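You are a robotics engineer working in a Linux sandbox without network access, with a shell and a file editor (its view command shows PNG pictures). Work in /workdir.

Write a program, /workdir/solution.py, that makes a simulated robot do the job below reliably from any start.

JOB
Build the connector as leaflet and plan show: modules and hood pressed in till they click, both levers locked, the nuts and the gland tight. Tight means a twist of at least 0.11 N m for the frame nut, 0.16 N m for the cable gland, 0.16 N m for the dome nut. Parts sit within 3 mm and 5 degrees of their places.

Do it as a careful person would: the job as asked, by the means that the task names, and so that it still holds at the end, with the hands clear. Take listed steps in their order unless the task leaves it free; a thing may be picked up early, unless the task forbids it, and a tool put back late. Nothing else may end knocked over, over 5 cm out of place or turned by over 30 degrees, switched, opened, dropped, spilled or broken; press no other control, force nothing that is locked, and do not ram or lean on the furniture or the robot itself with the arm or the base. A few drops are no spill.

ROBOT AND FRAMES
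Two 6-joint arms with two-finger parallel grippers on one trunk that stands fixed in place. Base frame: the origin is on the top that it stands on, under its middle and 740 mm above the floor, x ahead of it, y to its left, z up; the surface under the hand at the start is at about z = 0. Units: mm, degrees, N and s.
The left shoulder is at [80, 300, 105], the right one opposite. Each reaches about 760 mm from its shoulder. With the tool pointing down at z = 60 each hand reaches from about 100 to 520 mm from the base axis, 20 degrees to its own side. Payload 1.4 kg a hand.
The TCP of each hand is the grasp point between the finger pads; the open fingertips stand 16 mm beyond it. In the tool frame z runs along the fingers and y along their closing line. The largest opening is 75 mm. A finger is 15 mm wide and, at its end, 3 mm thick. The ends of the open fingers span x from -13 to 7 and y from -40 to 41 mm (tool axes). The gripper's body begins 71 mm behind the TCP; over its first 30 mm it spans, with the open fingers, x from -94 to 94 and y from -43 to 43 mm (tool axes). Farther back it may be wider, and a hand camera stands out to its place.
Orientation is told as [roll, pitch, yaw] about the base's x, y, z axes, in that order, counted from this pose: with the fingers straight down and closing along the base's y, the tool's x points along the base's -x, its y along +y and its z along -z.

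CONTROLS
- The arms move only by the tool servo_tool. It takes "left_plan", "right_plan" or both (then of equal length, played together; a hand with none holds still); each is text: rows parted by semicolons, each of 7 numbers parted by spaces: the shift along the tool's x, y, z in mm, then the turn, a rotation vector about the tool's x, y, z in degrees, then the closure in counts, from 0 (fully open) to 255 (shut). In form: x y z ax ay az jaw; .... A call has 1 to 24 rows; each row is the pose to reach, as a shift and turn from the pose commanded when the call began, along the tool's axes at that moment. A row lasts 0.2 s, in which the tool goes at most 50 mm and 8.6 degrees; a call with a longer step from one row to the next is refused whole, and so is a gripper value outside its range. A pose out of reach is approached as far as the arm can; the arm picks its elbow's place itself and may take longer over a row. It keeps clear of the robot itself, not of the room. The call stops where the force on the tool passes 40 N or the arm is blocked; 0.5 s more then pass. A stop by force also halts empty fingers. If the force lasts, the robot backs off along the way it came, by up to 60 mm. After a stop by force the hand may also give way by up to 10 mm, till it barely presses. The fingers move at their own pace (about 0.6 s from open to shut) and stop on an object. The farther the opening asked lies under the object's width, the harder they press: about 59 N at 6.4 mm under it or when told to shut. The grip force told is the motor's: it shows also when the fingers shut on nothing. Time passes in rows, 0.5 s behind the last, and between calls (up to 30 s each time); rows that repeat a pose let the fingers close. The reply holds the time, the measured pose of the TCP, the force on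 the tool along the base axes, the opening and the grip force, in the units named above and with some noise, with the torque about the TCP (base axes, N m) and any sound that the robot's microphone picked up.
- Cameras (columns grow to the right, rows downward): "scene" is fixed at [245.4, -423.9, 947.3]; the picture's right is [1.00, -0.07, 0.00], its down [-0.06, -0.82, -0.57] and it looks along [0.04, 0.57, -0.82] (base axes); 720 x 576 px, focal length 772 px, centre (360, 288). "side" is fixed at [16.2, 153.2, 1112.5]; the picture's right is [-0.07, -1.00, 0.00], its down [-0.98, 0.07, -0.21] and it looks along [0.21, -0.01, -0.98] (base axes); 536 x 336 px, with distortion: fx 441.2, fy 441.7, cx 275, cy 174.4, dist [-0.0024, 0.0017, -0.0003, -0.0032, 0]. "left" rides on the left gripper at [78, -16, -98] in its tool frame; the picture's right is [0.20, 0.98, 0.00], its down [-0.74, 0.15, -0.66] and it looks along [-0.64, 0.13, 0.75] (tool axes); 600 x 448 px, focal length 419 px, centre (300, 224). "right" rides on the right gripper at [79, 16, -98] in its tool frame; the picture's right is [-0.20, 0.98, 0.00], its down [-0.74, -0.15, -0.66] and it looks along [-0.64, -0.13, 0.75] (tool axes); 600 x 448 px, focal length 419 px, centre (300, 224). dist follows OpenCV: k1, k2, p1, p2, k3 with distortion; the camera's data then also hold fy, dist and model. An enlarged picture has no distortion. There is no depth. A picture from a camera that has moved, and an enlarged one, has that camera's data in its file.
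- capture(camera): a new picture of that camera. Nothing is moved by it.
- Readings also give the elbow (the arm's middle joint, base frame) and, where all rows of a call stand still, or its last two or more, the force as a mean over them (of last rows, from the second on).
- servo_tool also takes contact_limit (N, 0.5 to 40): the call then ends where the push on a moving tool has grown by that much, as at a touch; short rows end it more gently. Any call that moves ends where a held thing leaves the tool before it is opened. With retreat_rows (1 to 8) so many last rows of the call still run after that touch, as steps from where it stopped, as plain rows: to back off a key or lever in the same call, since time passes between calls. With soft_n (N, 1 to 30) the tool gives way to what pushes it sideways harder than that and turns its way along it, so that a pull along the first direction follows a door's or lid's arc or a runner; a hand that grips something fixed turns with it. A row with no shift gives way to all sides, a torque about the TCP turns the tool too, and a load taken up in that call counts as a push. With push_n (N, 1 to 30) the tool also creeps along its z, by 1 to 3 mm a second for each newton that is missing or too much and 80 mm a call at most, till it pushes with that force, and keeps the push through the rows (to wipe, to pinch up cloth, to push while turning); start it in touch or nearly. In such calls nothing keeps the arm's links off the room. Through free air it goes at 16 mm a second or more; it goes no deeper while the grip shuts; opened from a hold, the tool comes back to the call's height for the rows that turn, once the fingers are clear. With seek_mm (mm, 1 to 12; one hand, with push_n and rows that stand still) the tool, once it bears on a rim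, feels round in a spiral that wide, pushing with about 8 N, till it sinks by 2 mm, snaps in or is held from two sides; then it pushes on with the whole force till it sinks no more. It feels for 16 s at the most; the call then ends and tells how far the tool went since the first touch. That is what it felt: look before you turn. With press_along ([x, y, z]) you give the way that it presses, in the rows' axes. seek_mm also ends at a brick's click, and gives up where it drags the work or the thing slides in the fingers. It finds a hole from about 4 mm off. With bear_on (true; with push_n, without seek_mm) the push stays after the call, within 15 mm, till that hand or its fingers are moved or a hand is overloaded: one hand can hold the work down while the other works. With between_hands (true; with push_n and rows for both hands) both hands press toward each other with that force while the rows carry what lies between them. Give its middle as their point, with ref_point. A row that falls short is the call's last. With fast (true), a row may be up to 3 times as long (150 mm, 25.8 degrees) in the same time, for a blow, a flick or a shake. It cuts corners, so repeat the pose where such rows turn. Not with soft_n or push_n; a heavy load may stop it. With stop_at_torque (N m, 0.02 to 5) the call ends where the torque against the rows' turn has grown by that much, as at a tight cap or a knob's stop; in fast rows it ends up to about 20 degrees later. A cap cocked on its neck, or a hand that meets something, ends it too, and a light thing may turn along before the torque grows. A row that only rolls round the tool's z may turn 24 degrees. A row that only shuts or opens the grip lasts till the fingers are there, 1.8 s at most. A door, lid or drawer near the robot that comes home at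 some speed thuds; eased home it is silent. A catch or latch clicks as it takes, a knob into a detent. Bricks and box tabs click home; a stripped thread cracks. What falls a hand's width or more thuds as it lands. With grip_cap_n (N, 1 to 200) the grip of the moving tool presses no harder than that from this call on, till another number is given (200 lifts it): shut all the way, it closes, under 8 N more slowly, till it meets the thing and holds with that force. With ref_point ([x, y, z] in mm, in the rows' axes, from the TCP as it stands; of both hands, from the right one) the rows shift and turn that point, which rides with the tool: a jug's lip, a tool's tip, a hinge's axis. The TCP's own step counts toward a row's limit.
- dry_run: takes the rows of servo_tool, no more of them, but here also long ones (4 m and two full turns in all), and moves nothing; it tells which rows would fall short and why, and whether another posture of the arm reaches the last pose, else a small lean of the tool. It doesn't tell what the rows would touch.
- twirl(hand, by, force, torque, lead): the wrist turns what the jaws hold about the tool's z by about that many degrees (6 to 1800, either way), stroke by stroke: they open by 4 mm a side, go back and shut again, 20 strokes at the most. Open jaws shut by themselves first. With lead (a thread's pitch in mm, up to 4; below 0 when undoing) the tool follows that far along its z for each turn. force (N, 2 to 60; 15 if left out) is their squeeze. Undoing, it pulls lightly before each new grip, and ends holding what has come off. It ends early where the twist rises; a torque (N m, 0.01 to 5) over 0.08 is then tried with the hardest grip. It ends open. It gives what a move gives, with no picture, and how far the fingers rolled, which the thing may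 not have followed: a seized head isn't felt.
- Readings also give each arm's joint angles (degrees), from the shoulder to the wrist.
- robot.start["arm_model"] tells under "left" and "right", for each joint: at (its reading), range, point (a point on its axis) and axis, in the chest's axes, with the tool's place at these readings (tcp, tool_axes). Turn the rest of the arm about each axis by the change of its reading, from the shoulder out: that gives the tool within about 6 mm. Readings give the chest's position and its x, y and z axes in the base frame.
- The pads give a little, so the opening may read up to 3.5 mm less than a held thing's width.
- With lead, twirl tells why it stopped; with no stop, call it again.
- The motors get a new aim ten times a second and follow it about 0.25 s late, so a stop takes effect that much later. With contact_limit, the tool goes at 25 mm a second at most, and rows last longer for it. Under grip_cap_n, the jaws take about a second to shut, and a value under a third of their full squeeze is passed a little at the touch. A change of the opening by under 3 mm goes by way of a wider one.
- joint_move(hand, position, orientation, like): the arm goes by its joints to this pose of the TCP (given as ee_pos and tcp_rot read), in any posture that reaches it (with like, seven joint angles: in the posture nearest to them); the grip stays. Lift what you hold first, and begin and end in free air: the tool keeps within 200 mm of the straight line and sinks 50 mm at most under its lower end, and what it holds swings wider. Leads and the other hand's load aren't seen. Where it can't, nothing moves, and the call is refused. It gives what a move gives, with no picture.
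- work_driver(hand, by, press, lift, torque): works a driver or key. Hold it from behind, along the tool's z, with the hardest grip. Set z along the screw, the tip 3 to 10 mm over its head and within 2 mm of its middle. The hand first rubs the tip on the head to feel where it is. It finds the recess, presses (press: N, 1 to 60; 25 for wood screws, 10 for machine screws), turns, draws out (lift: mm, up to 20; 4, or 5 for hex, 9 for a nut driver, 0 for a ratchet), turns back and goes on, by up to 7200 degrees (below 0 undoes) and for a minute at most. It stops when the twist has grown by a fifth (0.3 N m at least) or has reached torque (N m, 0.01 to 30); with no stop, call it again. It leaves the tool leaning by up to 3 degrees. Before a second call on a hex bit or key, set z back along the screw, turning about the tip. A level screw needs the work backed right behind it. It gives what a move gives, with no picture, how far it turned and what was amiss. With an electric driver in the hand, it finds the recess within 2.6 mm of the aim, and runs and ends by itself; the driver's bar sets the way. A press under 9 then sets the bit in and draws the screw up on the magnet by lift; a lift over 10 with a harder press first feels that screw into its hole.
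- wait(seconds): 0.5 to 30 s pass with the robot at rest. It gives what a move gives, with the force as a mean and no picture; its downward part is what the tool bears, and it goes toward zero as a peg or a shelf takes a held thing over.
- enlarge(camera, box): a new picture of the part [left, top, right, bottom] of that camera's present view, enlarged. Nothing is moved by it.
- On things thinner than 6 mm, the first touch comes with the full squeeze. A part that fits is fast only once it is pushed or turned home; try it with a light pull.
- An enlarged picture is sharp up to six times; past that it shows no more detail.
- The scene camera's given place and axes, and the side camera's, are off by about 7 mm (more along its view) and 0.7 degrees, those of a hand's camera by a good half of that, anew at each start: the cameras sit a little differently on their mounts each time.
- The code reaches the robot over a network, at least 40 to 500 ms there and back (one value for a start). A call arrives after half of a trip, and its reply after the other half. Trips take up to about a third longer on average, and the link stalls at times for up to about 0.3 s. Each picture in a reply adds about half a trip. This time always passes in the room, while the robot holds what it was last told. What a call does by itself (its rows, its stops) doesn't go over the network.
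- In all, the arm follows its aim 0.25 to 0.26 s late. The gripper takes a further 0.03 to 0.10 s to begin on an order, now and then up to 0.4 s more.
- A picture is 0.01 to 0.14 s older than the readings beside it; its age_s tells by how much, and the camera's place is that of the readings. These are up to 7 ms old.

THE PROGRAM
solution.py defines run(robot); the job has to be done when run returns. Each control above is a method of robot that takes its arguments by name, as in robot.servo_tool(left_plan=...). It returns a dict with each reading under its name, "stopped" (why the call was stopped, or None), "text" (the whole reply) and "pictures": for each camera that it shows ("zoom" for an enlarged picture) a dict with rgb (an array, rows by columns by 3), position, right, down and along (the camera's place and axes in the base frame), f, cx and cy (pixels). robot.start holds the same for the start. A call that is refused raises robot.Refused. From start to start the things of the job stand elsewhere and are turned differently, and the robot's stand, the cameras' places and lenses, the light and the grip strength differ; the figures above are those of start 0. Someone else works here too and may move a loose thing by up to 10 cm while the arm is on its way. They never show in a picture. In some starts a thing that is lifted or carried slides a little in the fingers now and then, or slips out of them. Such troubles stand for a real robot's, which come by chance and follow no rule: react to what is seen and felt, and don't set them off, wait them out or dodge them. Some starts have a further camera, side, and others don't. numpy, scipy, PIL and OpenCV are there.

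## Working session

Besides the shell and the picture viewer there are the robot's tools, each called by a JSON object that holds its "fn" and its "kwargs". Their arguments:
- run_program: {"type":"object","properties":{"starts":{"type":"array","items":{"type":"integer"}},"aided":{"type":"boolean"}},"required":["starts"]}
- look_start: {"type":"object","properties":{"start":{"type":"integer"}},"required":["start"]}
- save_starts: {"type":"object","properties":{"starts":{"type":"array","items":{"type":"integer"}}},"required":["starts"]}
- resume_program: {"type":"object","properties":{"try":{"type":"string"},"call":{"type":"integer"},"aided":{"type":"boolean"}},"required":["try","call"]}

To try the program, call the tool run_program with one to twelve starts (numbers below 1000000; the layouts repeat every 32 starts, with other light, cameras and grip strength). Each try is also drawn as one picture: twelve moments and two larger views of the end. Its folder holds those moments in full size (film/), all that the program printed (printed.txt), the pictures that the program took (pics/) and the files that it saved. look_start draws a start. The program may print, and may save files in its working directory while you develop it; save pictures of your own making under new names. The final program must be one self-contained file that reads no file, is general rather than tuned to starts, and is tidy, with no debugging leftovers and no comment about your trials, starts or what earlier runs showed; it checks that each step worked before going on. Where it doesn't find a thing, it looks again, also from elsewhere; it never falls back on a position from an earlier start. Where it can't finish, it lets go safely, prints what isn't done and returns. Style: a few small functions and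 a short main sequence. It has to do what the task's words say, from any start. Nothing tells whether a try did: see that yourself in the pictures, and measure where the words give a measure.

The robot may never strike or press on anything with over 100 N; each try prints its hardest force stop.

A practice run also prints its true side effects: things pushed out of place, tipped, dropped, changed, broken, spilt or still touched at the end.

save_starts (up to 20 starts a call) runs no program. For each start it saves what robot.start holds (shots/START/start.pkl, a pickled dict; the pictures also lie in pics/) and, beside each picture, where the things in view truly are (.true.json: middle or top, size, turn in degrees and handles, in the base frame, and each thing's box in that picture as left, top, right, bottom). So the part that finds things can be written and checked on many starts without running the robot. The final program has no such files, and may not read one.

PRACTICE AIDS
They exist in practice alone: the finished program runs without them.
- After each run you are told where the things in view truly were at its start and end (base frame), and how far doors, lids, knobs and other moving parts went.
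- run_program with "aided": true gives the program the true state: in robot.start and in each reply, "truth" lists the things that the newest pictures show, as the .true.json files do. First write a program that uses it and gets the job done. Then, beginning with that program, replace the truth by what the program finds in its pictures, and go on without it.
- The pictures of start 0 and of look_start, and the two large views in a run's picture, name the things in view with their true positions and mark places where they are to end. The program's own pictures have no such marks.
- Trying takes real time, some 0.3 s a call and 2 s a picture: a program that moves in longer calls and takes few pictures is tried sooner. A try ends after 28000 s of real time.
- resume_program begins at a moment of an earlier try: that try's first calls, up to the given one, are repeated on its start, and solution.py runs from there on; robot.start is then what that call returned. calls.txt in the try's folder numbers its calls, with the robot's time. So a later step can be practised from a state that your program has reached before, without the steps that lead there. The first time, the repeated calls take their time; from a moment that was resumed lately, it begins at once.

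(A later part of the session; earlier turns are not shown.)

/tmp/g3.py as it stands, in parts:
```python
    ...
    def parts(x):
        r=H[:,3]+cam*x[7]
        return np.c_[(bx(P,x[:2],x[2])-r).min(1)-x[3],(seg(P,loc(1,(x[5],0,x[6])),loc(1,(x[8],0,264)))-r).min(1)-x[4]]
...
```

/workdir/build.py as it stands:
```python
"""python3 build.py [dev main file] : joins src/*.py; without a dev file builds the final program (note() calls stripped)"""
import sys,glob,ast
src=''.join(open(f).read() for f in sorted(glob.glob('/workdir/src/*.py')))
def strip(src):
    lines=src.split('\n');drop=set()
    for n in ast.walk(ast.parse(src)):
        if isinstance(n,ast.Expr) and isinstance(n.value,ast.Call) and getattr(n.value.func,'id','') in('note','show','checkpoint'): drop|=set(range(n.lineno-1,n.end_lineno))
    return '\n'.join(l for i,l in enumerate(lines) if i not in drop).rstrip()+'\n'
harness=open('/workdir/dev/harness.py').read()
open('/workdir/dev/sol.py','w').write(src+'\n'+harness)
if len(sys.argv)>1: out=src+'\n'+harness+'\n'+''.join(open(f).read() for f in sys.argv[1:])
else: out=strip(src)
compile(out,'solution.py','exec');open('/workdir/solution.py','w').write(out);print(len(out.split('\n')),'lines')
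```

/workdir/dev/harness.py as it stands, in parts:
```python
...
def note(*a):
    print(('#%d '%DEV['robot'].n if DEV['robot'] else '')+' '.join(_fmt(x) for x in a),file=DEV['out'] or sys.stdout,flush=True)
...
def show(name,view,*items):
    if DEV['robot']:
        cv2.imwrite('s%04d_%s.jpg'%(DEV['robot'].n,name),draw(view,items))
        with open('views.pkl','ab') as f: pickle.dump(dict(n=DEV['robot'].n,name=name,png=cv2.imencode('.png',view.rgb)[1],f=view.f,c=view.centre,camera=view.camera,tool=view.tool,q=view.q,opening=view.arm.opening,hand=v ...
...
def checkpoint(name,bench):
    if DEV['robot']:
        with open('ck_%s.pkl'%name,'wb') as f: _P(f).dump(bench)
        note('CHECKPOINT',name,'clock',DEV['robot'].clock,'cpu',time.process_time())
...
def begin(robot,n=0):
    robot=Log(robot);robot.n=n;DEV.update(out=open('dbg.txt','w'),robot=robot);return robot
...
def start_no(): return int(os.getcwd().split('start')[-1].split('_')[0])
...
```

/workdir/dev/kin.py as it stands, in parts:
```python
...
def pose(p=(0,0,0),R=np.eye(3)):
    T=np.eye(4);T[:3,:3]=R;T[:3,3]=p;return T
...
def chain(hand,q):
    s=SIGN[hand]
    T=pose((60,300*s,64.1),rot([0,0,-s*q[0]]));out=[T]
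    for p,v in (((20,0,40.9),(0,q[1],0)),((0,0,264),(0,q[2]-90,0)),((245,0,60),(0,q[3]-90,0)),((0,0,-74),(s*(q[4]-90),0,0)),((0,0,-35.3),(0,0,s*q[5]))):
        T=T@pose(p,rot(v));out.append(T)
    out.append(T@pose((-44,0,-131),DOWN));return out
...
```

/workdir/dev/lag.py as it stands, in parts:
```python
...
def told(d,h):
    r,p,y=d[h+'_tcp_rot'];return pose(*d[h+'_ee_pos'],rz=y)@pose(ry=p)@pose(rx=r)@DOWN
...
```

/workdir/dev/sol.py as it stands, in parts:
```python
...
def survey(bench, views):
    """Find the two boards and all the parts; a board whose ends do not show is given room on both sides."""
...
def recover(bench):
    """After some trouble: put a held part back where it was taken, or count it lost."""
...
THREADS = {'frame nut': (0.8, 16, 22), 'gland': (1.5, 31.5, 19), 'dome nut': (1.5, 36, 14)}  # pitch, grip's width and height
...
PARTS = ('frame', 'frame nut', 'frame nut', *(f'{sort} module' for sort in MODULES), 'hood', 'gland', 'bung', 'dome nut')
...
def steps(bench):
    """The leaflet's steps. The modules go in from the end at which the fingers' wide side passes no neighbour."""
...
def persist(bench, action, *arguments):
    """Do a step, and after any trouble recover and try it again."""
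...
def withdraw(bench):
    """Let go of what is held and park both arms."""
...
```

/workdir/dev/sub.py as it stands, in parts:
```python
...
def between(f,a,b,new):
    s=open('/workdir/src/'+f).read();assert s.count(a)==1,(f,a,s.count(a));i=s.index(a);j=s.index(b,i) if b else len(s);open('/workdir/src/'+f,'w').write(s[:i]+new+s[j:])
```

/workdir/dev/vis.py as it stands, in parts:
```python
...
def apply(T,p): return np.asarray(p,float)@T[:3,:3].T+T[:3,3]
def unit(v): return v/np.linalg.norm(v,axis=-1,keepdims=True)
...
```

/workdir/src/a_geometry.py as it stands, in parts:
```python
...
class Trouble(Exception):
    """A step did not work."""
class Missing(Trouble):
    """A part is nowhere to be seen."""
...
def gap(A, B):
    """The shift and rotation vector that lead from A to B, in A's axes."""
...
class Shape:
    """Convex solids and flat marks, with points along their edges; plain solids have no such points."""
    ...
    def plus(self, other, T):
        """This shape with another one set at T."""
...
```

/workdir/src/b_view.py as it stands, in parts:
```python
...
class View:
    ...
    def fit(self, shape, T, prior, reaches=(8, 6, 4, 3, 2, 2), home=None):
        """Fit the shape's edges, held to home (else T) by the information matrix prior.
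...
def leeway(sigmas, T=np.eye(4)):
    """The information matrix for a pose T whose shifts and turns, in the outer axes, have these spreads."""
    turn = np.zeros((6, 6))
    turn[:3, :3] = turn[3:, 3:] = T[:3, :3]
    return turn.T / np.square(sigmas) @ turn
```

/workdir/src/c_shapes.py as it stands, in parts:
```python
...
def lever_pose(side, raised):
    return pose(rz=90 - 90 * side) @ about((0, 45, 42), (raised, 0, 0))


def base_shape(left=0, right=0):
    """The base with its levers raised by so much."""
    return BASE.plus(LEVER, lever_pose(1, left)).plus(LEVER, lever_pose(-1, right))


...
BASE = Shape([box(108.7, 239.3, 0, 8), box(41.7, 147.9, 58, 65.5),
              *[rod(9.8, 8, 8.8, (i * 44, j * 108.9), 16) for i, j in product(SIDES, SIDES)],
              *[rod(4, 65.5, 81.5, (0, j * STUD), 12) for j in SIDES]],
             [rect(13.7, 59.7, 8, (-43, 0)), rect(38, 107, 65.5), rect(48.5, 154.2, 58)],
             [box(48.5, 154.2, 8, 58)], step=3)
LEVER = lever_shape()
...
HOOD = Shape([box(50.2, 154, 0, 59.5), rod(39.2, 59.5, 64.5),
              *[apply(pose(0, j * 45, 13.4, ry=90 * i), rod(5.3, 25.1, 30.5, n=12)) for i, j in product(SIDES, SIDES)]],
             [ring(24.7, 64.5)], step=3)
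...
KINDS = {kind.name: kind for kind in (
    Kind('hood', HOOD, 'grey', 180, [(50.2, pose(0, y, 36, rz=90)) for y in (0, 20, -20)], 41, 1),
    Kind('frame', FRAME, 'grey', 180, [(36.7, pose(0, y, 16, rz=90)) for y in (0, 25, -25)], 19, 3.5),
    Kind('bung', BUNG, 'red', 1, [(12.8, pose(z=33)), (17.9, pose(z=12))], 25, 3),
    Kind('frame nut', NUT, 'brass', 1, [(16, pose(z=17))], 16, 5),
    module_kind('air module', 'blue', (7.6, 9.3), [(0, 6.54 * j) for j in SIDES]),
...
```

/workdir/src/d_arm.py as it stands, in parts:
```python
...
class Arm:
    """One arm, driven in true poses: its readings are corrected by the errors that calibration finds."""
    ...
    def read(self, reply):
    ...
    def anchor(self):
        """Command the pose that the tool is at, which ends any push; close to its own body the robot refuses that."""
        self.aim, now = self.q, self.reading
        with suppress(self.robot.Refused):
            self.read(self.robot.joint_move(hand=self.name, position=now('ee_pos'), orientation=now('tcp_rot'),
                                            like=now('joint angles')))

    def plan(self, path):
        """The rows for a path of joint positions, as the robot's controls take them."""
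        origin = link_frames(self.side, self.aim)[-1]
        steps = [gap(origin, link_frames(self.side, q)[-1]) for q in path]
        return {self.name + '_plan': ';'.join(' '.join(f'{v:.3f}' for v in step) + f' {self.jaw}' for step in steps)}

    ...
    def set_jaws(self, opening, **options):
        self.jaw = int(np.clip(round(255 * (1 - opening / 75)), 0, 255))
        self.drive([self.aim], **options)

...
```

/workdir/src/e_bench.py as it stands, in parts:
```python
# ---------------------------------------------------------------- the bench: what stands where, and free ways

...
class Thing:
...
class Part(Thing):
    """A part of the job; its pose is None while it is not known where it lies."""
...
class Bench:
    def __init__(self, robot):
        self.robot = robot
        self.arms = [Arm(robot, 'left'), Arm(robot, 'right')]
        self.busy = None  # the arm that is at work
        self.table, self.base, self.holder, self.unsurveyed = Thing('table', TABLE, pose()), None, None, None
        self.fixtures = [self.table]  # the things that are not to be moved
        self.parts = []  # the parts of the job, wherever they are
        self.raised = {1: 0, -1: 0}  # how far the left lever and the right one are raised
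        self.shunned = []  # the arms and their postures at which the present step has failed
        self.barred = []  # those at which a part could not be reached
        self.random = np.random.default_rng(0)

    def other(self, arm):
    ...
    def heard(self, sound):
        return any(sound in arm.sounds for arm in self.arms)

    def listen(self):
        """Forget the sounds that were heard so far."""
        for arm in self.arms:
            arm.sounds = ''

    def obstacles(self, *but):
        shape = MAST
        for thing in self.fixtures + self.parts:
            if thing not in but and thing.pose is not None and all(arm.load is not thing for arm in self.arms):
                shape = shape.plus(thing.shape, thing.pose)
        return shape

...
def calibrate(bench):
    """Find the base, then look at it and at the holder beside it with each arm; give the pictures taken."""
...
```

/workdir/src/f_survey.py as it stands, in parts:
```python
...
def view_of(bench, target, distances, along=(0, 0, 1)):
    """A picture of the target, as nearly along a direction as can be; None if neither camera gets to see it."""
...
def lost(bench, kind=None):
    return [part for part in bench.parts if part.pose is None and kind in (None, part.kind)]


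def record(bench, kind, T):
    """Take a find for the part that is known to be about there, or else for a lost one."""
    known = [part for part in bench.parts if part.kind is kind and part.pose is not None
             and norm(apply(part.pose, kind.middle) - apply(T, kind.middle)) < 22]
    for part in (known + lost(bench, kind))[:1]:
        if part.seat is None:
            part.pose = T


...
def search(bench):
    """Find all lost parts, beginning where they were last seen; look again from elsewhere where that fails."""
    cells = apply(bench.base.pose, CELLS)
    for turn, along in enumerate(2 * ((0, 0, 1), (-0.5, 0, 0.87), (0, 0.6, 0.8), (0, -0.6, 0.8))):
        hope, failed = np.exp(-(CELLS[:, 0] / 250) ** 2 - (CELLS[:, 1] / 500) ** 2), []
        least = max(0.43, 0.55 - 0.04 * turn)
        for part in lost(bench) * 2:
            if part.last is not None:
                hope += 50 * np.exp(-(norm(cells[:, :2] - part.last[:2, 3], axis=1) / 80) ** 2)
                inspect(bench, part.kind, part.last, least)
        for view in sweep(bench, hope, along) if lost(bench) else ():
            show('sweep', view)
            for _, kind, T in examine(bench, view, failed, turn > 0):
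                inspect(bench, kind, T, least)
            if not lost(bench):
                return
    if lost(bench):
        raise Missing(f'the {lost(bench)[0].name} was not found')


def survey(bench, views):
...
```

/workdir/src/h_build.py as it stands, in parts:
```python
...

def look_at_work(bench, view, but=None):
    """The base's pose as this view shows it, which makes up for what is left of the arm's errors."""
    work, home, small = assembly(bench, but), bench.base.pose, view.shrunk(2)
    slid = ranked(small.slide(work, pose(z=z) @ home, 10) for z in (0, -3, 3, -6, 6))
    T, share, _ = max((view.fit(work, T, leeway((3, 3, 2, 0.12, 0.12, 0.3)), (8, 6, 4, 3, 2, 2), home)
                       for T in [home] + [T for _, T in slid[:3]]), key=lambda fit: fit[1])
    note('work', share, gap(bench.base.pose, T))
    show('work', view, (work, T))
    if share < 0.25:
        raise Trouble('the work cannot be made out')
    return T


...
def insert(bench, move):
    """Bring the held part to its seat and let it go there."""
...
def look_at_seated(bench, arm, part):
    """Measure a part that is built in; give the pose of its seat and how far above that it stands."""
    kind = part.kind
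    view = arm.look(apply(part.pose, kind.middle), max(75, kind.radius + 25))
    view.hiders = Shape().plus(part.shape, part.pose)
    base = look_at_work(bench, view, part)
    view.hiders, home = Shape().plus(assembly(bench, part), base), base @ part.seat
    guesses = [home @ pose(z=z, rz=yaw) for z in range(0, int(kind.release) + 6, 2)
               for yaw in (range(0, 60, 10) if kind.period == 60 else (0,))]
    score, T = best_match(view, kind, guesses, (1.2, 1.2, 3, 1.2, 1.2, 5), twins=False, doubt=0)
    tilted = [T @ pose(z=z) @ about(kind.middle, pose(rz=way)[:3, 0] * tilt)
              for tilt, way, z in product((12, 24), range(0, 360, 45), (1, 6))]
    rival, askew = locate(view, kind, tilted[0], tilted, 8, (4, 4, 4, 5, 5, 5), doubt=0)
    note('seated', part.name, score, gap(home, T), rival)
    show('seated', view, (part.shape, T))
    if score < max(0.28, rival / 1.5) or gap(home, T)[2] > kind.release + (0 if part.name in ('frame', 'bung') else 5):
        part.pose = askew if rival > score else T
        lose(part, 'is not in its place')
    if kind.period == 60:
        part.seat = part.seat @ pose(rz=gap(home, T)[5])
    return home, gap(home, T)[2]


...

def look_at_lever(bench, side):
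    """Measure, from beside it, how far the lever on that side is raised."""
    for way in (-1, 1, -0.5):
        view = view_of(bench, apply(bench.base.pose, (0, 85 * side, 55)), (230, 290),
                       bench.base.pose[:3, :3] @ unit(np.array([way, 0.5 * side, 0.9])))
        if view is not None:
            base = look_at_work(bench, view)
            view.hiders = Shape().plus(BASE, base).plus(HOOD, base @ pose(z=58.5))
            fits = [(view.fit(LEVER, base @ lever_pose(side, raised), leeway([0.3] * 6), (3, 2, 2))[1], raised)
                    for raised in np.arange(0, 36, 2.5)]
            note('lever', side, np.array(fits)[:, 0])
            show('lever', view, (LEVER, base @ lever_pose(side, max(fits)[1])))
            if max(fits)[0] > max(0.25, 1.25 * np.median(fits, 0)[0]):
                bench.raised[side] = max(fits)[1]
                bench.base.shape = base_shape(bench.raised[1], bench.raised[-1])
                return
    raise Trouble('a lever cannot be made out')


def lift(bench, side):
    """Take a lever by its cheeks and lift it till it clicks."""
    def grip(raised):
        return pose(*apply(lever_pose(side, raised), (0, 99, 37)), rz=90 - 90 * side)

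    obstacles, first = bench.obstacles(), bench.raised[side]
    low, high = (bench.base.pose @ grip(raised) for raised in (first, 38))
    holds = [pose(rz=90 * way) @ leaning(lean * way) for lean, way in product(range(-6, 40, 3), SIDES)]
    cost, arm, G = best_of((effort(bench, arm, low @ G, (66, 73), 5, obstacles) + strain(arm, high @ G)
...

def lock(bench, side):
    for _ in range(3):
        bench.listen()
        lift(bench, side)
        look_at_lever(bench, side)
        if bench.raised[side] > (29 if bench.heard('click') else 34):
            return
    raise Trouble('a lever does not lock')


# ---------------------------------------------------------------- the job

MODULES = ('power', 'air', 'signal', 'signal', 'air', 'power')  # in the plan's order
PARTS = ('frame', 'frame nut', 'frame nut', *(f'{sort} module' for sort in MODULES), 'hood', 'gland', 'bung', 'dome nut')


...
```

```bash
cd /workdir && cat > /tmp/e.py <<'E'
import sys
sys.path.insert(0,'dev'); from sub import *
sub('f_survey.py','''             and norm(apply(part.pose, kind.middle) - apply(T, kind.middle)) < 22]''',
'''             and norm(apply(part.pose, kind.middle) - apply(T, kind.middle)) < (22 if part.seat is None else 10)]''')
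sub('f_survey.py','''    for turn, along in enumerate(2 * ((0, 0, 1), (-0.5, 0, 0.87), (0, 0.6, 0.8), (0, -0.6, 0.8))):
''','''    for turn, along in enumerate(chain([(0, 0, 1)], bench.further_looks)):
''')
sub('f_survey.py','''            if not lost(bench):
                return
    if lost(bench):
        raise Missing(f'the {lost(bench)[0].name} was not found')
''','''            if not lost(bench):
                break
        if not lost(bench):
            return
    raise Missing(f'the {lost(bench)[0].name} was not found')
''')
sub('e_bench.py','''        self.random = np.random.default_rng(0)
''','''        self.further_looks = iter(2 * ((-0.5, 0, 0.87), (0, 0.6, 0.8), (0, -0.6, 0.8), (0, 0, 1)))  # for lost parts
        self.random = np.random.default_rng(0)
''')
sub('h_build.py','''    note('seated', part.name, score, gap(home, T), rival)
    show('seated', view, (part.shape, T))
''','''    note('seated', part.name, score, gap(home, T), rival, gap(home, askew))
    show('seated', view, (part.shape, T))
    if norm(apply(inv(home) @ askew, 2 * kind.middle)[:2]) < 2.5 and askew[2, 2] > 0.97:
        score = max(score, rival)
''')
between('h_build.py','def look_at_lever','def lift','''def look_at_lever(bench, side):
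    """Measure, from beside it, how far the lever on that side is raised."""
    for way in (-1, 1, -0.5):
        view = view_of(bench, apply(bench.base.pose, (0, 85 * side, 55)), (230, 290),
                       bench.base.pose[:3, :3] @ unit(np.array([way, 0.5 * side, 0.9])))
        if view is not None:
            base = look_at_work(bench, view, least=0)
            view.hiders = Shape().plus(BASE, base).plus(HOOD, base @ pose(z=58.5))
            fits = [(view.fit(LEVER, base @ lever_pose(side, raised), leeway([0.3] * 6), (3, 2, 2))[1], raised)
                    for raised in np.arange(0, 36, 2.5)]
            note('lever', side, np.array(fits)[:, 0])
            show('lever', view, (LEVER, base @ lever_pose(side, max(fits)[1])))
            if max(fits)[0] > max(0.25, 1.25 * np.median(fits, 0)[0]):
                return max(fits)[1]
    raise Trouble('a lever cannot be made out')


''')
between('h_build.py','def lock','# -------','''def lock(bench, side):
    """Lift a lever till it is heard and seen to be locked; once it has clicked, it is only looked at."""
    for attempt in range(3):
        if not bench.heard('click'):
            lift(bench, side)
        if bench.heard('click'):
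            bench.note_lever(side, 35)
        bench.note_lever(side, look_at_lever(bench, side))
        if bench.raised[side] > (29 if attempt or bench.heard('click') else 34):
            return
        bench.listen()
    raise Trouble('a lever does not lock')


''')
sub('h_build.py','def look_at_work(bench, view, but=None):','def look_at_work(bench, view, but=None, least=0.25):')
sub('h_build.py','    if share < 0.25:\n        raise Trouble(\'the work','    if share < least:\n        raise Trouble(\'the work')
sub('e_bench.py','''    def obstacles(self, *but):''','''    def note_lever(self, side, raised):
        self.raised[side] = raised
        self.base.shape = base_shape(self.raised[1], self.raised[-1])

    def obstacles(self, *but):''')
E
python3 /tmp/e.py && sed -n '/^def search/,/^def survey/p' src/f_survey.py; for r in 049_start126 049_start159 050_start166 050_start167 043_start47 043_start44; do echo == $r; cat runs/$r/printed.txt | cut -c1-120 | uniq -c; done; grep -h "heard" runs/05[016]_*/dbg.txt runs/06[01]_*/dbg.txt | sed "s/.*'heard': '\([^']*\)'.*/\1/" | sort | uniq -c
```

```text
def search(bench):
    """Find all lost parts, beginning where they were last seen; look again from elsewhere where that fails."""
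    cells = apply(bench.base.pose, CELLS)
    for turn, along in enumerate(chain([(0, 0, 1)], bench.further_looks)):
        hope, failed = np.exp(-(CELLS[:, 0] / 250) ** 2 - (CELLS[:, 1] / 500) ** 2), []
        least = max(0.43, 0.55 - 0.04 * turn)
        for part in lost(bench) * 2:
            if part.last is not None:
                hope += 50 * np.exp(-(norm(cells[:, :2] - part.last[:2, 3], axis=1) / 80) ** 2)
                inspect(bench, part.kind, part.last, least)
        for view in sweep(bench, hope, along) if lost(bench) else ():
            show('sweep', view)
            for _, kind, T in examine(bench, view, failed, turn > 0):
                inspect(bench, kind, T, least)
            if not lost(bench):
                break
        if not lost(bench):
            return
    raise Missing(f'the {lost(bench)[0].name} was not found')


def survey(bench, views):
== 049_start126
      1 Trouble: the right arm was stopped on its way
      6 Trouble: the signal module was not found
      1 Not done, as the signal module was not found: module C, module B, module A, hood, left lever, right lever, gland, bung, 
      1 calls 3161 clock 7249.5 cpu 763
== 049_start159
      2 Trouble: the air module was missed
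      1 Trouble: the gland was missed
      1 Trouble: the right arm was stopped on its way
      1 The connector is built.
      1 calls 1686 clock 3221.3 cpu 326
== 050_start166
      1 Trouble: the left arm was stopped on its way
      1 The connector is built.
      1 calls 1084 clock 1592.2 cpu 143
== 050_start167
      1 Trouble: the right arm was stopped on its way
      1 The connector is built.
      1 calls 1035 clock 1753.2 cpu 135
== 043_start47
      1 Trouble: the right arm was stopped on its way
      6 Trouble: the signal module was missed
      1 Not done, as the signal module was missed: module D, module C, module B, module A, hood, left lever, right lever, gland,
      1 calls 736 clock 1341.2 cpu 137
== 043_start44
      1 Trouble: the air module has shifted in the fingers
      1 Trouble: the left arm was stopped on its way
      1 Trouble: the dome nut is not where it was
      1 The connector is built.
      1 calls 1041 clock 2086.5 cpu 149
     52 click
    189 snap
      1 thud, thud
```

```bash
cd /workdir && sed -i 's/note_lever/set_lever/g' src/*.py && cat > dev/m_drop.py <<'E'
# practice only: lets parts fall on the way, to exercise the recovery
class Cap(Exception): pass
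def run(robot):
    robot=begin(robot);rng=np.random.default_rng(start_no());_drive=Arm.drive;S={'cap':1e9}
    P={'frame':0,'hood':0.0}
    def drive(self,path,**options):
        part=self.load
        if robot.n>S['cap']: S['cap']=1e9;raise Cap('too many calls')
        if part is not None and len(path)>=7 and not options and not hasattr(part,'dropped'):
            part.dropped=1
            if rng.random()<P.get(part.name,0.85):
                k=int(rng.integers(0,min(len(path),20)-1));path=np.vstack([path,[path[-1]]*3])[:k+4]
                (key,text),=self.plan(path).items();jaw=int(255*(1-(self.opening+6)/75))
                rows=[r if i<k else r.rsplit(' ',1)[0]+f' {jaw}' for i,r in enumerate(text.split(';'))]
                self.read(robot.servo_tool(**{key:';'.join(rows)}));self.aim=path[-1];self.set_jaws(0);self.anchor();self.stopped='slip'
                note('DROPPED',part.name,self.told[:3,3],self.opening);print('dropped',part.name,robot.n,self.told[:3,3].round());return False
        return _drive(self,path,**options)
    Arm.drive=drive
    bench=Bench(robot);bench.parts=[Part(KINDS[name]) for name in PARTS];fails=0
    try:
        survey(bench,calibrate(bench))
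        for k,step in enumerate(steps(bench)):
            if k in(3,4,12,13): continue
            checkpoint('%02d'%k,bench);n=robot.n;S['cap']=n+(480 if step[2] in THREADS else 380)
            bench.further_looks=iter(((-0.5,0,0.87),(0,0.6,0.8),(0,-0.6,0.8)))
            try: persist(bench,*step[1:]);print('OK',step[0],robot.n-n)
            except (Trouble,robot.Refused,Cap) as e:
                S['cap']=1e9;print('FAILED',step[0],e,robot.n);note('FAILED',step[0]);fails+=1
                with suppress(Trouble): recover(bench)
                for p in list(bench.parts):
                    if p.seat is None and (p.pose is None or hasattr(p,'dropped')):
                        bench.parts.remove(p)
                        if p.pose is not None: bench.fixtures.append(Thing(p.name,p.shape,p.pose))
                if fails>2 or k in(0,11,14,15): break
    except Exception: traceback.print_exc(file=sys.stdout)
    S['cap']=1e9;withdraw(bench)
    print('calls',robot.n,'clock',robot.clock,'cpu %.0f'%time.process_time())
E
python3 build.py dev/m_drop.py && rm -rf src_062 && cp -r src src_062
```

```text
2149 lines
```

{"fn": "run_program", "kwargs": {"starts": [200,202,195], "aided": true}}

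```text
start 200: the program ran to its end; ended at 2760 s after 1636 calls; force stops 0; side effects: none; picture: runs/062_start200/film.png
truly, at the start (base frame, mm): module frame middle [176.0, 148.0, 11.0], turned -82.0 degrees; sealing bung middle [156.0, -54.0, 20.0], turned -72.0 degrees; frame nut middle [217.0, 319.0, 13.0], turned 39.0 degrees; frame nut middle [246.0, 208.0, 13.0], turned -80.0 degrees; power module middle [242.0, -18.0, 26.0], turned -28.0 degrees; air module middle [116.0, -190.0, 18.0], turned 0.0 degrees; signal module middle [329.0, -235.0, 18.0], turned -84.0 degrees; signal module middle [188.0, -169.0, 18.0], turned -85.0 degrees; air module middle [487.0, -428.0, 18.0], turned 18.0 degrees; power module middle [162.0, 11.0, 18.0], turned 44.0 degrees; connector hood middle [366.0, 153.0, 33.0], turned 117.0 degrees; cable gland middle [376.0, -22.0, 16.0], turned -58.0 degrees; dome nut middle [87.0, -100.0, 11.0], turned -106.0 degrees; module holder middle [263.0, -265.0, 9.0], turned -90.0 degrees; leaflet middle [588.0, 204.0, 133.0], turned -92.0 degrees; right locking lever middle [283.0, -99.0, 41.0], turned to 35.0 degrees (shut 0.0, open 35.0)
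truly, at the end (base frame, mm): module frame middle [283.0, -10.0, 67.0], turned -90.0 degrees; sealing bung middle [156.0, -54.0, 20.0], turned -72.0 degrees; frame nut middle [283.0, -73.0, 83.0], turned -147.0 degrees; power module middle [283.0, 32.0, 78.0], turned 90.0 degrees; air module middle [283.0, 15.0, 78.0], turned 90.0 degrees; signal module middle [283.0, -19.0, 78.0], turned -90.0 degrees; signal module middle [283.0, -2.0, 78.0], turned 90.0 degrees; air module middle [283.0, -36.0, 78.0], turned 90.0 degrees; power module middle [283.0, -53.0, 78.0], turned 90.0 degrees; connector hood middle [283.0, -10.0, 91.0], turned 90.0 degrees; cable gland middle [283.0, -10.0, 135.0], turned -88.0 degrees; dome nut middle [84.0, -97.0, 11.0], turned -108.0 degrees
truly, parts that move: right locking lever turns from 0 (shut) to 35 (open) degrees: 35 at the start, 35 to 35 on the way, 35 at the end; left locking lever turns from 0 (shut) to 35 (open) degrees: 35 at the start, 35 to 35 on the way, 35 at the end
OK frame 29
dropped frame nut 176 [281. 131. 132.]
Trouble: the left arm was stopped on its way
OK frame nut 1 161
dropped frame nut 334 [262. 279. 101.]
Trouble: the left arm was stopped on its way
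OK frame nut 2 155
dropped power module 493 [202.  84. 124.]
Trouble: the left arm was stopped on its way
dropped power module 524 [279. -54. 173.]
Trouble: the right arm was stopped on its way
OK module F 138
dropped air module 629 [284. -50. 158.]
Trouble: the right arm was stopped on its way
dropped air module 662 [ 489. -403.  167.]
Trouble: the right arm was stopped on its way
OK module E 101
dropped signal module 730 [282. -35. 156.]
Trouble: the right arm was stopped on its way
dropped signal module 760 [ 331. -272.   82.]
Trouble: the right arm was stopped on its way
OK module D 155
OK module C 85
OK module B 98
OK module A 62
OK hood 35
dropped gland 1163 [286. -18. 191.]
Trouble: the right arm was stopped on its way
FAILED gland too many calls 1634
calls 1636 clock 2759.7 cpu 148

start 202: the program ran to its end; ended at 2526 s after 1451 calls; force stops 0; side effects: none; picture: runs/062_start202/film.png
truly, at the start (base frame, mm): module frame middle [130.0, 450.0, 11.0], turned -36.0 degrees; sealing bung middle [443.0, -82.0, 20.0], turned 70.0 degrees; frame nut middle [375.0, 489.0, 13.0], turned -97.0 degrees; frame nut middle [389.0, 329.0, 13.0], turned 26.0 degrees; power module middle [488.0, 260.0, 18.0], turned -58.0 degrees; air module middle [386.0, 382.0, 18.0], turned 140.0 degrees; signal module middle [329.0, 6.0, 18.0], turned -125.0 degrees; signal module middle [208.0, 217.0, 18.0], turned -158.0 degrees; air module middle [382.0, 275.0, 18.0], turned -128.0 degrees; power module middle [437.0, 70.0, 18.0], turned 68.0 degrees; connector hood middle [314.0, 727.0, 33.0], turned 90.0 degrees; cable gland middle [102.0, -18.0, 16.0], turned 111.0 degrees; dome nut middle [402.0, 150.0, 11.0], turned 82.0 degrees; left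 locking lever middle [283.0, 379.0, 41.0], turned to 35.0 degrees (shut 0.0, open 35.0); right locking lever middle [283.0, 201.0, 41.0], turned to 35.0 degrees (shut 0.0, open 35.0); leaflet middle [540.0, 524.0, 133.0], turned -89.0 degrees
truly, at the end (base frame, mm): module frame middle [283.0, 290.0, 67.0], turned 90.0 degrees; sealing bung middle [446.0, -84.0, 20.0], turned 69.0 degrees; frame nut middle [386.0, 289.0, 8.0], turned 1.0 degrees; frame nut middle [283.0, 354.0, 83.0], turned -2.0 degrees; power module middle [542.0, 316.0, 10.0], turned 85.0 degrees; air module middle [283.0, 315.0, 78.0], turned -90.0 degrees; signal module middle [283.0, 281.0, 78.0], turned -90.0 degrees; signal module middle [283.0, 298.0, 78.0], turned -90.0 degrees; air module middle [371.0, 468.0, 18.0], turned -179.0 degrees; power module middle [437.0, 70.0, 18.0], turned 68.0 degrees; connector hood middle [314.0, 727.0, 33.0], turned 90.0 degrees; cable gland middle [102.0, -18.0, 16.0], turned 111.0 degrees; dome nut middle [402.0, 150.0, 11.0], turned 82.0 degrees
truly, parts that move: left locking lever turns from 0 (shut) to 35 (open) degrees: 35 at the start, 35 to 35 on the way, 35 at the end; right locking lever turns from 0 (shut) to 35 (open) degrees: 35 at the start, 35 to 35 on the way, 35 at the end
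OK frame 26
dropped frame nut 140 [307. 333. 133.]
Trouble: the left arm was stopped on its way
OK frame nut 1 153
dropped frame nut 295 [281. 228. 135.]
Trouble: the left arm was stopped on its way
Trouble: the frame nut was missed
dropped air module 480 [393. 391. 134.]
Trouble: the left arm was stopped on its way
Trouble: the frame nut could not be brought within reach
FAILED frame nut 2 too many calls 758
dropped power module 775 [437. 128. 317.]
Trouble: the left arm was stopped on its way
Trouble: the power module was missed
FAILED module A too many calls 1139
dropped air module 1155 [282. 313. 165.]
Trouble: the left arm was stopped on its way
OK module B 175
OK module C 40
dropped signal module 1368 [310.  70. 174.]
Trouble: the left arm was stopped on its way
OK module D 95
Traceback (most recent call last):
  File "solution.py", line 2137, in run
    try: persist(bench,*step[1:]);print('OK',step[0],robot.n-n)
         ~~~~~~~^^^^^^^^^^^^^^^^^
  File "solution.py", line 1995, in persist
    return action(bench, *arguments)
  File "solution.py", line 1970, in fit_in
    part = there[0] if there else place(bench, name, seat)
                                  ~~~~~^^^^^^^^^^^^^^^^^^^
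  File "solution.py", line 1773, in place
    part = max((part for part in bench.parts if part.name == name and part.seat is None), key=merit)
ValueError: max() iterable argument is empty
calls 1451 clock 2526.0 cpu 174

start 195: the program ran to its end; ended at 2355 s after 1523 calls; force stops 0; side effects: none; picture: runs/062_start195/film.png
truly, at the start (base frame, mm): module frame middle [174.0, 24.0, 11.0], turned 100.0 degrees; sealing bung middle [467.0, -391.0, 20.0], turned -37.0 degrees; frame nut middle [412.0, -118.0, 13.0], turned 45.0 degrees; frame nut middle [245.0, 287.0, 13.0], turned 8.0 degrees; power module middle [487.0, -452.0, 18.0], turned -59.0 degrees; air module middle [173.0, -163.0, 18.0], turned -5.0 degrees; signal module middle [156.0, -417.0, 18.0], turned 32.0 degrees; signal module middle [331.0, -197.0, 26.0], turned 130.0 degrees; air module middle [190.0, -314.0, 18.0], turned 86.0 degrees; power module middle [200.0, -175.0, 7.0], turned -27.0 degrees; connector hood middle [317.0, 30.0, 33.0], turned -17.0 degrees; cable gland middle [342.0, -516.0, 16.0], turned 10.0 degrees; dome nut middle [392.0, -223.0, 11.0], turned 173.0 degrees; right locking lever middle [283.0, -299.0, 41.0], turned to 35.0 degrees (shut 0.0, open 35.0); left locking lever middle [283.0, -121.0, 41.0], turned to 35.0 degrees (shut 0.0, open 35.0); module holder middle [263.0, -465.0, 9.0], turned -90.0 degrees
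truly, at the end (base frame, mm): module frame middle [283.0, -210.0, 67.0], turned 90.0 degrees; sealing bung middle [467.0, -391.0, 20.0], turned -37.0 degrees; frame nut middle [283.0, -146.0, 83.0], turned 30.0 degrees; frame nut middle [283.0, -273.0, 83.0], turned -31.0 degrees; power module middle [336.0, -380.0, 7.0], turned 18.0 degrees; air module middle [283.0, -236.0, 78.0], turned -91.0 degrees; signal module middle [283.0, -202.0, 78.0], turned 90.0 degrees; signal module middle [283.0, -219.0, 78.0], turned 90.0 degrees; air module middle [418.0, -347.0, 16.0], turned 89.0 degrees; power module middle [283.0, -252.0, 78.0], turned 90.0 degrees; connector hood middle [317.0, 30.0, 33.0], turned -17.0 degrees; cable gland middle [342.0, -516.0, 16.0], turned 10.0 degrees; dome nut middle [392.0, -223.0, 11.0], turned 173.0 degrees
truly, parts that move: right locking lever turns from 0 (shut) to 35 (open) degrees: 35 at the start, 35 to 35 on the way, 35 at the end; left locking lever turns from 0 (shut) to 35 (open) degrees: 35 at the start, 35 to 35 on the way, 35 at the end
OK frame 28
dropped frame nut 175 [ 310. -144.  132.]
Trouble: the right arm was stopped on its way
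OK frame nut 1 162
dropped frame nut 333 [125.  62.  76.]
Trouble: the left arm was stopped on its way
OK frame nut 2 347
dropped power module 683 [ 475. -387.  129.]
Trouble: the right arm was stopped on its way
dropped power module 712 [ 221. -119.  129.]
Trouble: the right arm was stopped on its way
OK module F 147
dropped air module 828 [ 232. -222.  170.]
Trouble: the right arm was stopped on its way
dropped air module 857 [ 365. -358.  132.]
Trouble: the right arm was stopped on its way
OK module E 216
dropped signal module 1044 [ 288. -223.  158.]
Trouble: the right arm was stopped on its way
OK module D 66
OK module C 38
Trouble: the air module could not be brought within reach
FAILED module B too many calls 1514
Traceback (most recent call last):
  File "solution.py", line 2137, in run
    try: persist(bench,*step[1:]);print('OK',step[0],robot.n-n)
         ~~~~~~~^^^^^^^^^^^^^^^^^
  File "solution.py", line 1995, in persist
    return action(bench, *arguments)
  File "solution.py", line 1970, in fit_in
    part = there[0] if there else place(bench, name, seat)
                                  ~~~~~^^^^^^^^^^^^^^^^^^^
  File "solution.py", line 1773, in place
    part = max((part for part in bench.parts if part.name == name and part.seat is None), key=merit)
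ValueError: max() iterable argument is empty
calls 1523 clock 2354.7 cpu 126
```

```bash
cd /workdir; f() { grep -v -E " drive | end | grip | stroke " runs/$1/dbg.txt | awk -v a=$2 -v b=$3 '{n=substr($1,2)+0; if(n>=a&&n<=b) print}' | cut -c1-190; }; f 062_start200 1160 1640 | head -70; echo ....; grep -E " stroke | grip " runs/062_start200/dbg.txt | tail -12
```

```text
#1163 DROPPED gland [286.1 -18.4 191.0] 0.00
#1163 TROUBLE the right arm was stopped on its way
#1166 identify ['gland'] [293.3 -12.4 176.7] -> 0.17 gland 0.01 [313.0 10.5 139.5]
#1169 identify ['gland'] [293.3 -12.4 176.7] -> 0.17 gland 0.01 [292.0 -10.2 138.4]
#1171 sweep [-30.0 0.00 10.0] 2361 [10.8 -14.8 119.6 66.6 42.6 93.9]
#1173 sweep [30.0 0.00 10.0] 2001 [28.3 5.71 85.3 76.7 64.5 110.0]
#1176 sweep [30.0 45.0 10.0] 1873 [8.38 8.48 95.5 76.4 48.5 110.1]
#1177 identify ['gland'] [191.1 -110.7 18.0] -> 0.15 gland 0.00 [270.9 -46.8 138.6]
#1180 sweep [-30.0 -45.0 10.0] 1744 [37.7 -17.6 104.4 76.2 73.3 84.8]
#1181 identify ['gland'] [412.2 22.8 18.0] -> 0.15 gland 0.00 [419.1 23.7 15.9]
#1183 sweep [30.0 -45.0 10.0] 1665 [4.99 10.7 90.4 83.7 48.4 101.7]
#1184 identify ['gland'] [191.7 87.1 18.0] -> 0.18 gland 0.03 [266.1 16.6 139.8]
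#1186 sweep [-60.0 195.0 10.0] 1590 [45.2 12.8 91.8 52.5 48.3 101.0]
#1188 sweep [60.0 -210.0 10.0] 1301 [-11.4 -8.35 99.0 82.6 63.2 99.4]
#1191 sweep [-30.0 60.0 10.0] 1073 [0.88 -13.3 121.5 73.0 41.9 82.6]
#1194 sweep [15.0 -225.0 10.0] 1050 [51.3 -41.6 121.9 84.7 120.5 -94.5]
#1196 sweep [-30.0 -90.0 10.0] 1017 [61.3 -26.7 111.0 81.1 109.4 -98.0]
#1197 identify ['gland'] [101.7 545.7 18.0] -> 0.01 gland 0.00 [97.8 554.4 15.9]
#1198 identify ['gland'] [79.7 528.3 18.0] -> 0.00 gland 0.00 [89.2 530.4 15.8]
#1199 identify ['gland'] [141.9 495.5 18.0] -> 0.01 gland 0.00 [137.5 482.3 15.8]
#1200 identify ['gland'] [122.8 510.6 18.0] -> 0.01 gland -0.00 [107.3 508.3 15.6]
#1202 sweep [-60.0 420.0 10.0] 1010 [85.5 25.2 68.5 45.8 115.7 -104.2]
#1202 sweep [-60.0 -435.0 10.0] 808 False
#1205 sweep [-30.0 -405.0 10.0] 787 [-41.2 -36.8 114.2 83.1 78.0 94.9]
#1207 sweep [15.0 -90.0 10.0] 631 [-31.7 -23.7 138.9 72.5 32.5 113.5]
#1208 identify ['gland'] [291.5 353.5 18.0] -> 0.14 gland 0.00 [294.7 34.1 139.1]
#1209 identify ['gland'] [263.7 357.4 18.0] -> 0.11 gland -0.00 [263.4 367.7 15.8]
#1210 identify ['gland'] [198.5 307.5 18.0] -> 0.01 gland 1.00 [188.5 304.2 0.08]
#1211 identify ['gland'] [248.8 429.0 18.0] -> 0.00 gland -1.00 [259.3 426.5 29.8]
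#1215 sweep [150.0 405.0 10.0] 626 [-45.4 5.41 97.9 73.4 49.5 63.1]
#1218 sweep [0.00 90.0 10.0] 508 [31.9 -24.2 114.2 73.0 85.7 -90.5]
#1218 sweep [-210.0 -465.0 10.0] 506 False
#1221 sweep [-225.0 405.0 10.0] 485 [70.4 41.2 37.9 73.8 49.5 59.2]
#1221 sweep [-180.0 -435.0 10.0] 450 False
#1223 sweep [-195.0 435.0 10.0] 436 [67.6 25.8 77.6 32.6 47.4 95.5]
#1223 sweep [-165.0 -480.0 10.0] 409 False
#1225 sweep [90.0 -435.0 10.0] 397 [-66.9 5.72 99.8 80.5 44.6 87.4]
#1228 sweep [-165.0 465.0 10.0] 358 [65.3 36.5 60.3 40.4 45.7 93.7]
#1231 sweep [-150.0 -405.0 10.0] 335 [62.0 28.8 73.8 36.9 45.0 92.4]
#1231 sweep [-210.0 480.0 10.0] 296 False
#1233 sweep [180.0 330.0 10.0] 286 [-13.7 5.22 88.4 71.9 72.0 81.4]
#1233 sweep [-240.0 450.0 10.0] 242 False
#1236 sweep [-150.0 420.0 10.0] 234 [61.2 28.0 72.8 39.3 43.1 89.2]
#1238 sweep [210.0 -435.0 10.0] 219 [-31.0 3.33 75.5 78.3 67.3 92.4]
#1238 sweep [-210.0 -510.0 10.0] 167 False
#1238 sweep [-225.0 -420.0 10.0] 156 False
#1240 sweep [-180.0 390.0 10.0] 147 [63.1 17.9 87.0 34.0 44.5 91.3]
#1240 sweep [-285.0 -480.0 10.0] 133 False
#1242 sweep [-285.0 405.0 10.0] 120 [78.1 12.3 96.5 21.5 54.9 104.7]
#1242 sweep [-255.0 -450.0 10.0] 109 False
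#1245 sweep [45.0 405.0 10.0] 105 [-47.1 -29.5 120.9 72.6 61.8 78.8]
#1245 sweep [-285.0 -420.0 10.0] 91 False
#1248 sweep [-285.0 -60.0 10.0] 86 [88.1 -35.6 112.7 83.8 75.1 89.8]
#1251 sweep [210.0 210.0 10.0] 77 [-6.38 10.7 86.9 68.3 60.1 73.9]
#1251 sweep [-285.0 450.0 10.0] 72 False
#1254 sweep [255.0 -300.0 10.0] 68 [20.0 24.4 66.7 82.8 124.0 -78.4]
#1257 sweep [-270.0 60.0 10.0] 63 [79.8 -33.4 116.4 80.3 73.3 84.4]
#1257 sweep [-285.0 495.0 10.0] 55 False
#1260 sweep [-90.0 -540.0 10.0] 47 [-89.6 -32.1 117.9 76.3 62.5 78.1]
#1263 sweep [-120.0 375.0 10.0] 32 [58.6 33.8 77.5 31.1 41.3 86.3]
#1263 sweep [-240.0 510.0 10.0] 28 False
#1265 sweep [255.0 -225.0 10.0] 20 [-24.7 9.53 80.7 71.8 45.5 107.1]
#1265 sweep [210.0 75.0 10.0] 18 False
#1267 sweep [-285.0 -540.0 10.0] 16 [-136.1 -39.6 120.0 81.8 62.0 76.6]
#1267 sweep [225.0 405.0 10.0] 8 False
#1269 sweep [195.0 -495.0 10.0] 6 [-58.7 12.8 73.4 83.9 45.6 82.3]
#1269 sweep [255.0 -165.0 10.0] 4 False
#1272 sweep [-285.0 540.0 10.0] 3 [-84.5 -41.3 120.6 84.4 107.2 -106.6]
#1274 sweep [240.0 465.0 10.0] 1 [8.97 15.2 91.9 60.1 134.7 -108.4]
#1277 identify ['gland'] [293.3 -12.4 176.7] -> 0.37 gland -1.00 [299.5 -18.6 125.8]
....
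#428 stroke 160.78 True
#434 grip 14.90 [-0.48 0.64 0.74 -0.23 -0.10 0.19]
#436 stroke 159.88 True
#441 grip 14.60 [0.29 0.62 -0.39 -0.34 0.29 0.20]
#443 stroke 159.96 True
#449 grip 14.60 [0.59 0.79 0.62 -0.22 -0.20 0.38]
#451 stroke 159.98 True
#456 grip 14.80 [0.21 0.67 -0.02 -0.04 0.21 -0.11]
#458 stroke 162.38 True
#464 grip 14.60 [-1.00 0.87 -0.60 -0.13 -0.20 0.08]
#466 stroke 7.00 False
#468 stroke 1.21 False
```

```bash
cd /workdir && f() { grep -v -E " drive | end | grip | stroke " runs/$1/dbg.txt | awk -v a=$2 -v b=$3 '{n=substr($1,2)+0; if(n>=a&&n<=b) print}' | cut -c1-170; }; f 062_start202 294 760 | grep -v -E " sweep |grasp miss" | head -110
```

```text
#295 DROPPED frame nut [281.4 227.5 134.6] 0.10
#295 TROUBLE the left arm was stopped on its way
#298 identify ['frame nut'] [284.0 221.2 121.4] -> 0.04 frame nut 0.00 [287.5 225.3 86.3]
#301 identify ['frame nut'] [284.0 221.2 121.4] -> 0.03 frame nut 0.00 [278.7 233.8 103.5]
#305 identify ['frame nut'] [352.4 247.4 15.1] -> 0.42 frame nut -0.00 [352.2 250.7 7.80]
#310 identify ['frame nut'] [357.5 262.0 7.79] -> 0.44 frame nut -0.01 [353.3 250.3 7.33]
#315 identify ['frame nut'] [352.3 258.1 15.1] -> 0.27 frame nut 1.00 [350.5 254.9 -0.28]
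#319 identify ['frame nut'] [353.4 252.9 15.1] -> 0.35 frame nut 0.00 [352.6 249.7 7.69]
#322 identify ['frame nut'] [359.2 260.4 7.74] -> 0.43 frame nut 0.01 [353.0 253.5 6.59]
#329 identify ['frame nut'] [354.7 266.2 15.1] -> 0.51 frame nut 0.01 [352.9 254.0 7.29]
#330 identify ['frame nut'] [356.9 284.7 15.1] -> 0.15 frame nut -1.00 [360.2 277.8 24.2]
#333 identify ['frame nut'] [358.5 265.2 7.37] -> 0.32 frame nut 0.00 [352.6 252.6 7.91]
#417 identify ['frame nut'] [284.0 221.2 121.4] -> 0.04 frame nut -0.99 [282.1 222.1 133.5]
#420 identify ['frame nut'] [284.0 221.2 121.4] -> 0.05 frame nut 0.00 [285.0 199.8 103.2]
#424 identify ['frame nut'] [242.4 281.4 15.1] -> 0.43 frame nut 0.00 [263.4 292.8 16.9]
#425 identify ['frame nut'] [355.5 244.1 15.1] -> 0.51 frame nut -0.01 [355.2 251.9 7.44]
#429 identify ['frame nut'] [361.1 263.0 7.38] -> 0.40 frame nut -0.01 [353.8 251.8 6.91]
#432 identify ['frame nut'] [250.9 292.9 16.9] -> 0.26 frame nut 0.04 [264.0 316.4 15.0]
#436 identify ['frame nut'] [238.0 281.6 15.1] -> 0.31 frame nut 0.17 [256.5 293.8 8.07]
#437 identify ['frame nut'] [238.8 304.2 15.1] -> 0.36 frame nut 0.17 [256.6 306.2 7.45]
#438 identify ['frame nut'] [352.6 258.0 15.1] -> 0.37 frame nut 0.00 [350.3 252.3 8.20]
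#439 identify ['frame nut'] [237.2 259.5 15.1] -> 0.23 frame nut -0.00 [253.3 245.5 103.3]
#443 identify ['frame nut'] [356.5 263.2 8.23] -> 0.71 frame nut 0.01 [355.2 253.0 7.17]
#443 move frame nut False air module left (30.6, 40.6) 0.38 82.00 0.00 [377.1 478.5 0.00]
#446 part air module 1.07 [6.34 -6.73 -1.29 0.12 -0.35 -3.56]
#446 move frame nut False frame nut left (16, 21) 0.36 82.00 0.00 [404.2 315.4 8.20]
#450 part frame nut 0.69 [0.05 -0.33 -1.75 0.45 0.18 0.17]
#461 gripped 21.40 16 [0.01 1.48 -14.8 -1.07 0.25 0.21] [-0.80 1.40 21.1]
#463 TROUBLE the frame nut was missed
#466 identify ['frame nut'] [360.4 262.5 7.15] -> 0.77 frame nut 0.00 [353.9 252.4 7.17]
#466 move frame nut False air module left (30.6, 40.6) 8.97 82.00 9.00 [377.1 478.5 0.00]
#469 part air module 1.05 [-1.09 0.42 -0.56 0.25 -0.16 -0.19]
#476 gripped 30.00 30.60 [-0.69 -0.24 0.17 -0.12 -0.00 0.20] [1.60 -1.70 0.80]
#480 DROPPED air module [392.6 390.8 134.5] 0.00
#480 TROUBLE the left arm was stopped on its way
#483 identify ['air module'] [398.1 387.2 116.0] -> 0.94 air module 1.00 [389.1 375.8 0.32]
#486 identify ['air module'] [398.1 387.2 116.0] -> 0.14 air module -1.00 [405.5 394.4 35.8]
#489 identify ['air module'] [390.2 276.4 21.5] -> 0.98 air module 1.00 [392.0 273.8 -2.29]
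#489 move frame nut False air module left (30.6, 40.6) 17.69 82.00 18.00 [376.8 463.5 0.00]
#492 part air module 1.06 [-0.47 -0.73 1.65 0.32 -0.99 0.17]
#498 gripped 29.90 30.60 [-0.17 -0.29 -0.34 -0.29 -0.13 -0.08] [1.50 -0.40 1.00]
#501 load air module 0.88 [1.07 -0.13 -0.21 -0.28 0.52 -0.04] 29.90
#505 move frame nut False frame nut left (16, 26) 0.11 82.00 0.00 [379.2 277.1 8.20]
#508 part frame nut 0.41 [0.92 1.61 -1.04 0.71 -0.47 0.03]
#516 gripped 14.60 16 [-0.44 -0.43 0.57 0.05 -0.15 0.08] [-0.40 1.00 0.00]
#519 load frame nut 0.47 [-0.47 0.23 1.61 -0.22 1.77 -0.01] 14.60
#524 move frame nut False frame nut left (16, 26) 0.00 82.00 0.00 [379.2 277.1 8.20]
#527 part frame nut 0.57 [1.95 -6.57 -1.17 0.40 -0.11 0.06]
#538 gripped 14.70 16 [-0.58 -0.18 0.89 -0.04 -0.08 0.10] [0.20 0.10 0.20]
#541 load frame nut 0.45 [0.21 0.30 1.35 0.03 1.49 0.01] 14.70
#546 move frame nut False frame nut left (16, 26) 0.00 82.00 0.00 [379.2 277.1 8.20]
#549 part frame nut 0.57 [1.94 -1.41 0.43 0.41 -0.34 -0.00]
#559 gripped 14.50 16 [-0.44 0.36 1.77 -0.11 0.05 -0.11] [1.70 0.10 -0.20]
#562 load frame nut 0.44 [-0.04 0.33 0.94 -0.02 1.80 -0.00] 14.50
#568 move frame nut False frame nut left (16, 26) 0.00 82.00 0.00 [379.5 292.1 8.20]
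#571 part frame nut 0.57 [1.97 -0.03 1.86 0.52 -0.42 0.01]
#581 gripped 14.90 16 [0.16 -0.64 0.26 0.00 0.04 -0.02] [-0.80 0.60 0.10]
#584 load frame nut 0.43 [0.82 0.10 0.88 -0.28 1.15 -0.00] 14.90
#589 move frame nut False frame nut left (16, 26) 0.00 82.00 0.00 [379.2 277.1 8.20]
#592 part frame nut 0.57 [1.86 -1.79 -0.83 -0.29 -0.19 -0.06]
#602 gripped 14.70 16 [-0.16 -0.53 0.46 0.22 -0.08 -0.01] [0.70 -0.40 0.60]
#605 load frame nut 0.46 [0.23 0.28 0.21 -0.14 1.98 -0.00] 14.70
#609 move frame nut False frame nut left (16, 26) 0.00 82.00 0.00 [379.2 277.1 8.20]
#612 part frame nut 0.56 [2.62 -2.05 0.20 0.51 0.04 -0.04]
#621 gripped 14.30 16 [-0.67 -0.18 0.09 -0.05 -0.13 0.19] [0.40 -0.60 0.50]
#624 load frame nut 0.36 [-0.82 0.42 0.56 0.02 -0.56 -0.02] 14.30
#629 move frame nut False frame nut left (16, 26) 0.00 82.00 0.00 [379.2 277.1 8.20]
#632 part frame nut 0.55 [2.27 0.38 -0.50 0.53 0.02 0.06]
#642 gripped 14.70 16 [0.02 -0.72 0.65 0.15 0.40 0.07] [-1.10 1.80 -0.80]
#645 load frame nut 0.44 [-0.35 0.25 1.71 -0.15 1.43 0.01] 14.70
#650 move frame nut False frame nut left (16, 26) 0.00 82.00 0.00 [379.2 277.1 8.20]
#653 part frame nut 0.54 [1.98 -1.86 -0.57 0.31 -0.10 -0.00]
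#663 gripped 14.60 16 [-0.26 -0.61 0.26 -0.11 0.12 0.29] [1.00 0.70 -0.60]
#666 load frame nut 0.47 [-0.03 0.19 0.76 -0.11 1.80 0.02] 14.60
#672 move frame nut False frame nut left (16, 26) 0.00 82.00 0.00 [379.5 292.1 8.20]
#675 part frame nut 0.56 [2.23 0.49 0.07 0.31 -0.56 0.05]
#685 gripped 14.40 16 [-0.40 -0.04 -0.76 0.14 -0.12 -0.01] [-0.60 0.10 0.10]
#688 load frame nut 0.42 [1.19 0.06 -0.49 -0.18 -0.25 0.01] 14.40
#693 TROUBLE the frame nut could not be brought within reach
#693 move frame nut False frame nut left (16, 26) 0.00 82.00 0.00 [388.1 280.8 8.20]
#696 part frame nut 0.55 [1.78 -0.18 -0.33 -0.52 -0.30 -0.01]
#706 gripped 14.70 16 [0.50 -0.41 0.75 -0.02 -0.07 0.33] [0.70 0.10 -0.80]
#709 load frame nut 0.49 [0.14 0.09 0.64 -0.36 2.14 0.01] 14.70
#715 move frame nut False frame nut left (16, 26) 0.00 82.00 0.00 [388.4 270.7 8.20]
#718 part frame nut 0.56 [2.16 0.91 1.67 0.44 0.86 -0.12]
#727 gripped 14.60 16 [-0.38 0.33 -0.43 0.14 -0.08 0.05] [-1.00 0.40 0.00]
#731 load frame nut 0.32 [-0.10 0.10 -0.97 -0.13 0.48 0.02] 14.60
#735 move frame nut False frame nut left (16, 26) 0.00 82.00 0.00 [388.4 270.7 8.20]
#739 part frame nut 0.71 [2.13 -1.10 0.53 0.08 -0.53 0.10]
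#745 gripped 14.40 16 [-0.07 -0.52 0.30 0.08 0.27 0.02] [0.70 0.40 1.60]
#748 load frame nut 0.53 [-0.26 -0.01 0.14 0.22 0.33 -0.01] 14.40
#753 move frame nut True frame nut left (16, 26) 36.00 82.00 54.00 [282.2 221.6 75.0]
#756 part frame nut 0.58 [2.40 2.13 -2.47 0.29 0.16 -0.07]
#758 FAILED frame nut 2
#758 CHECKPOINT 05 clock 1246.10 cpu 75.64
#758 move power module True power module left (30.6, 40.6) 0.49 82.00 0.00 [284.2 327.7 71.0]
```

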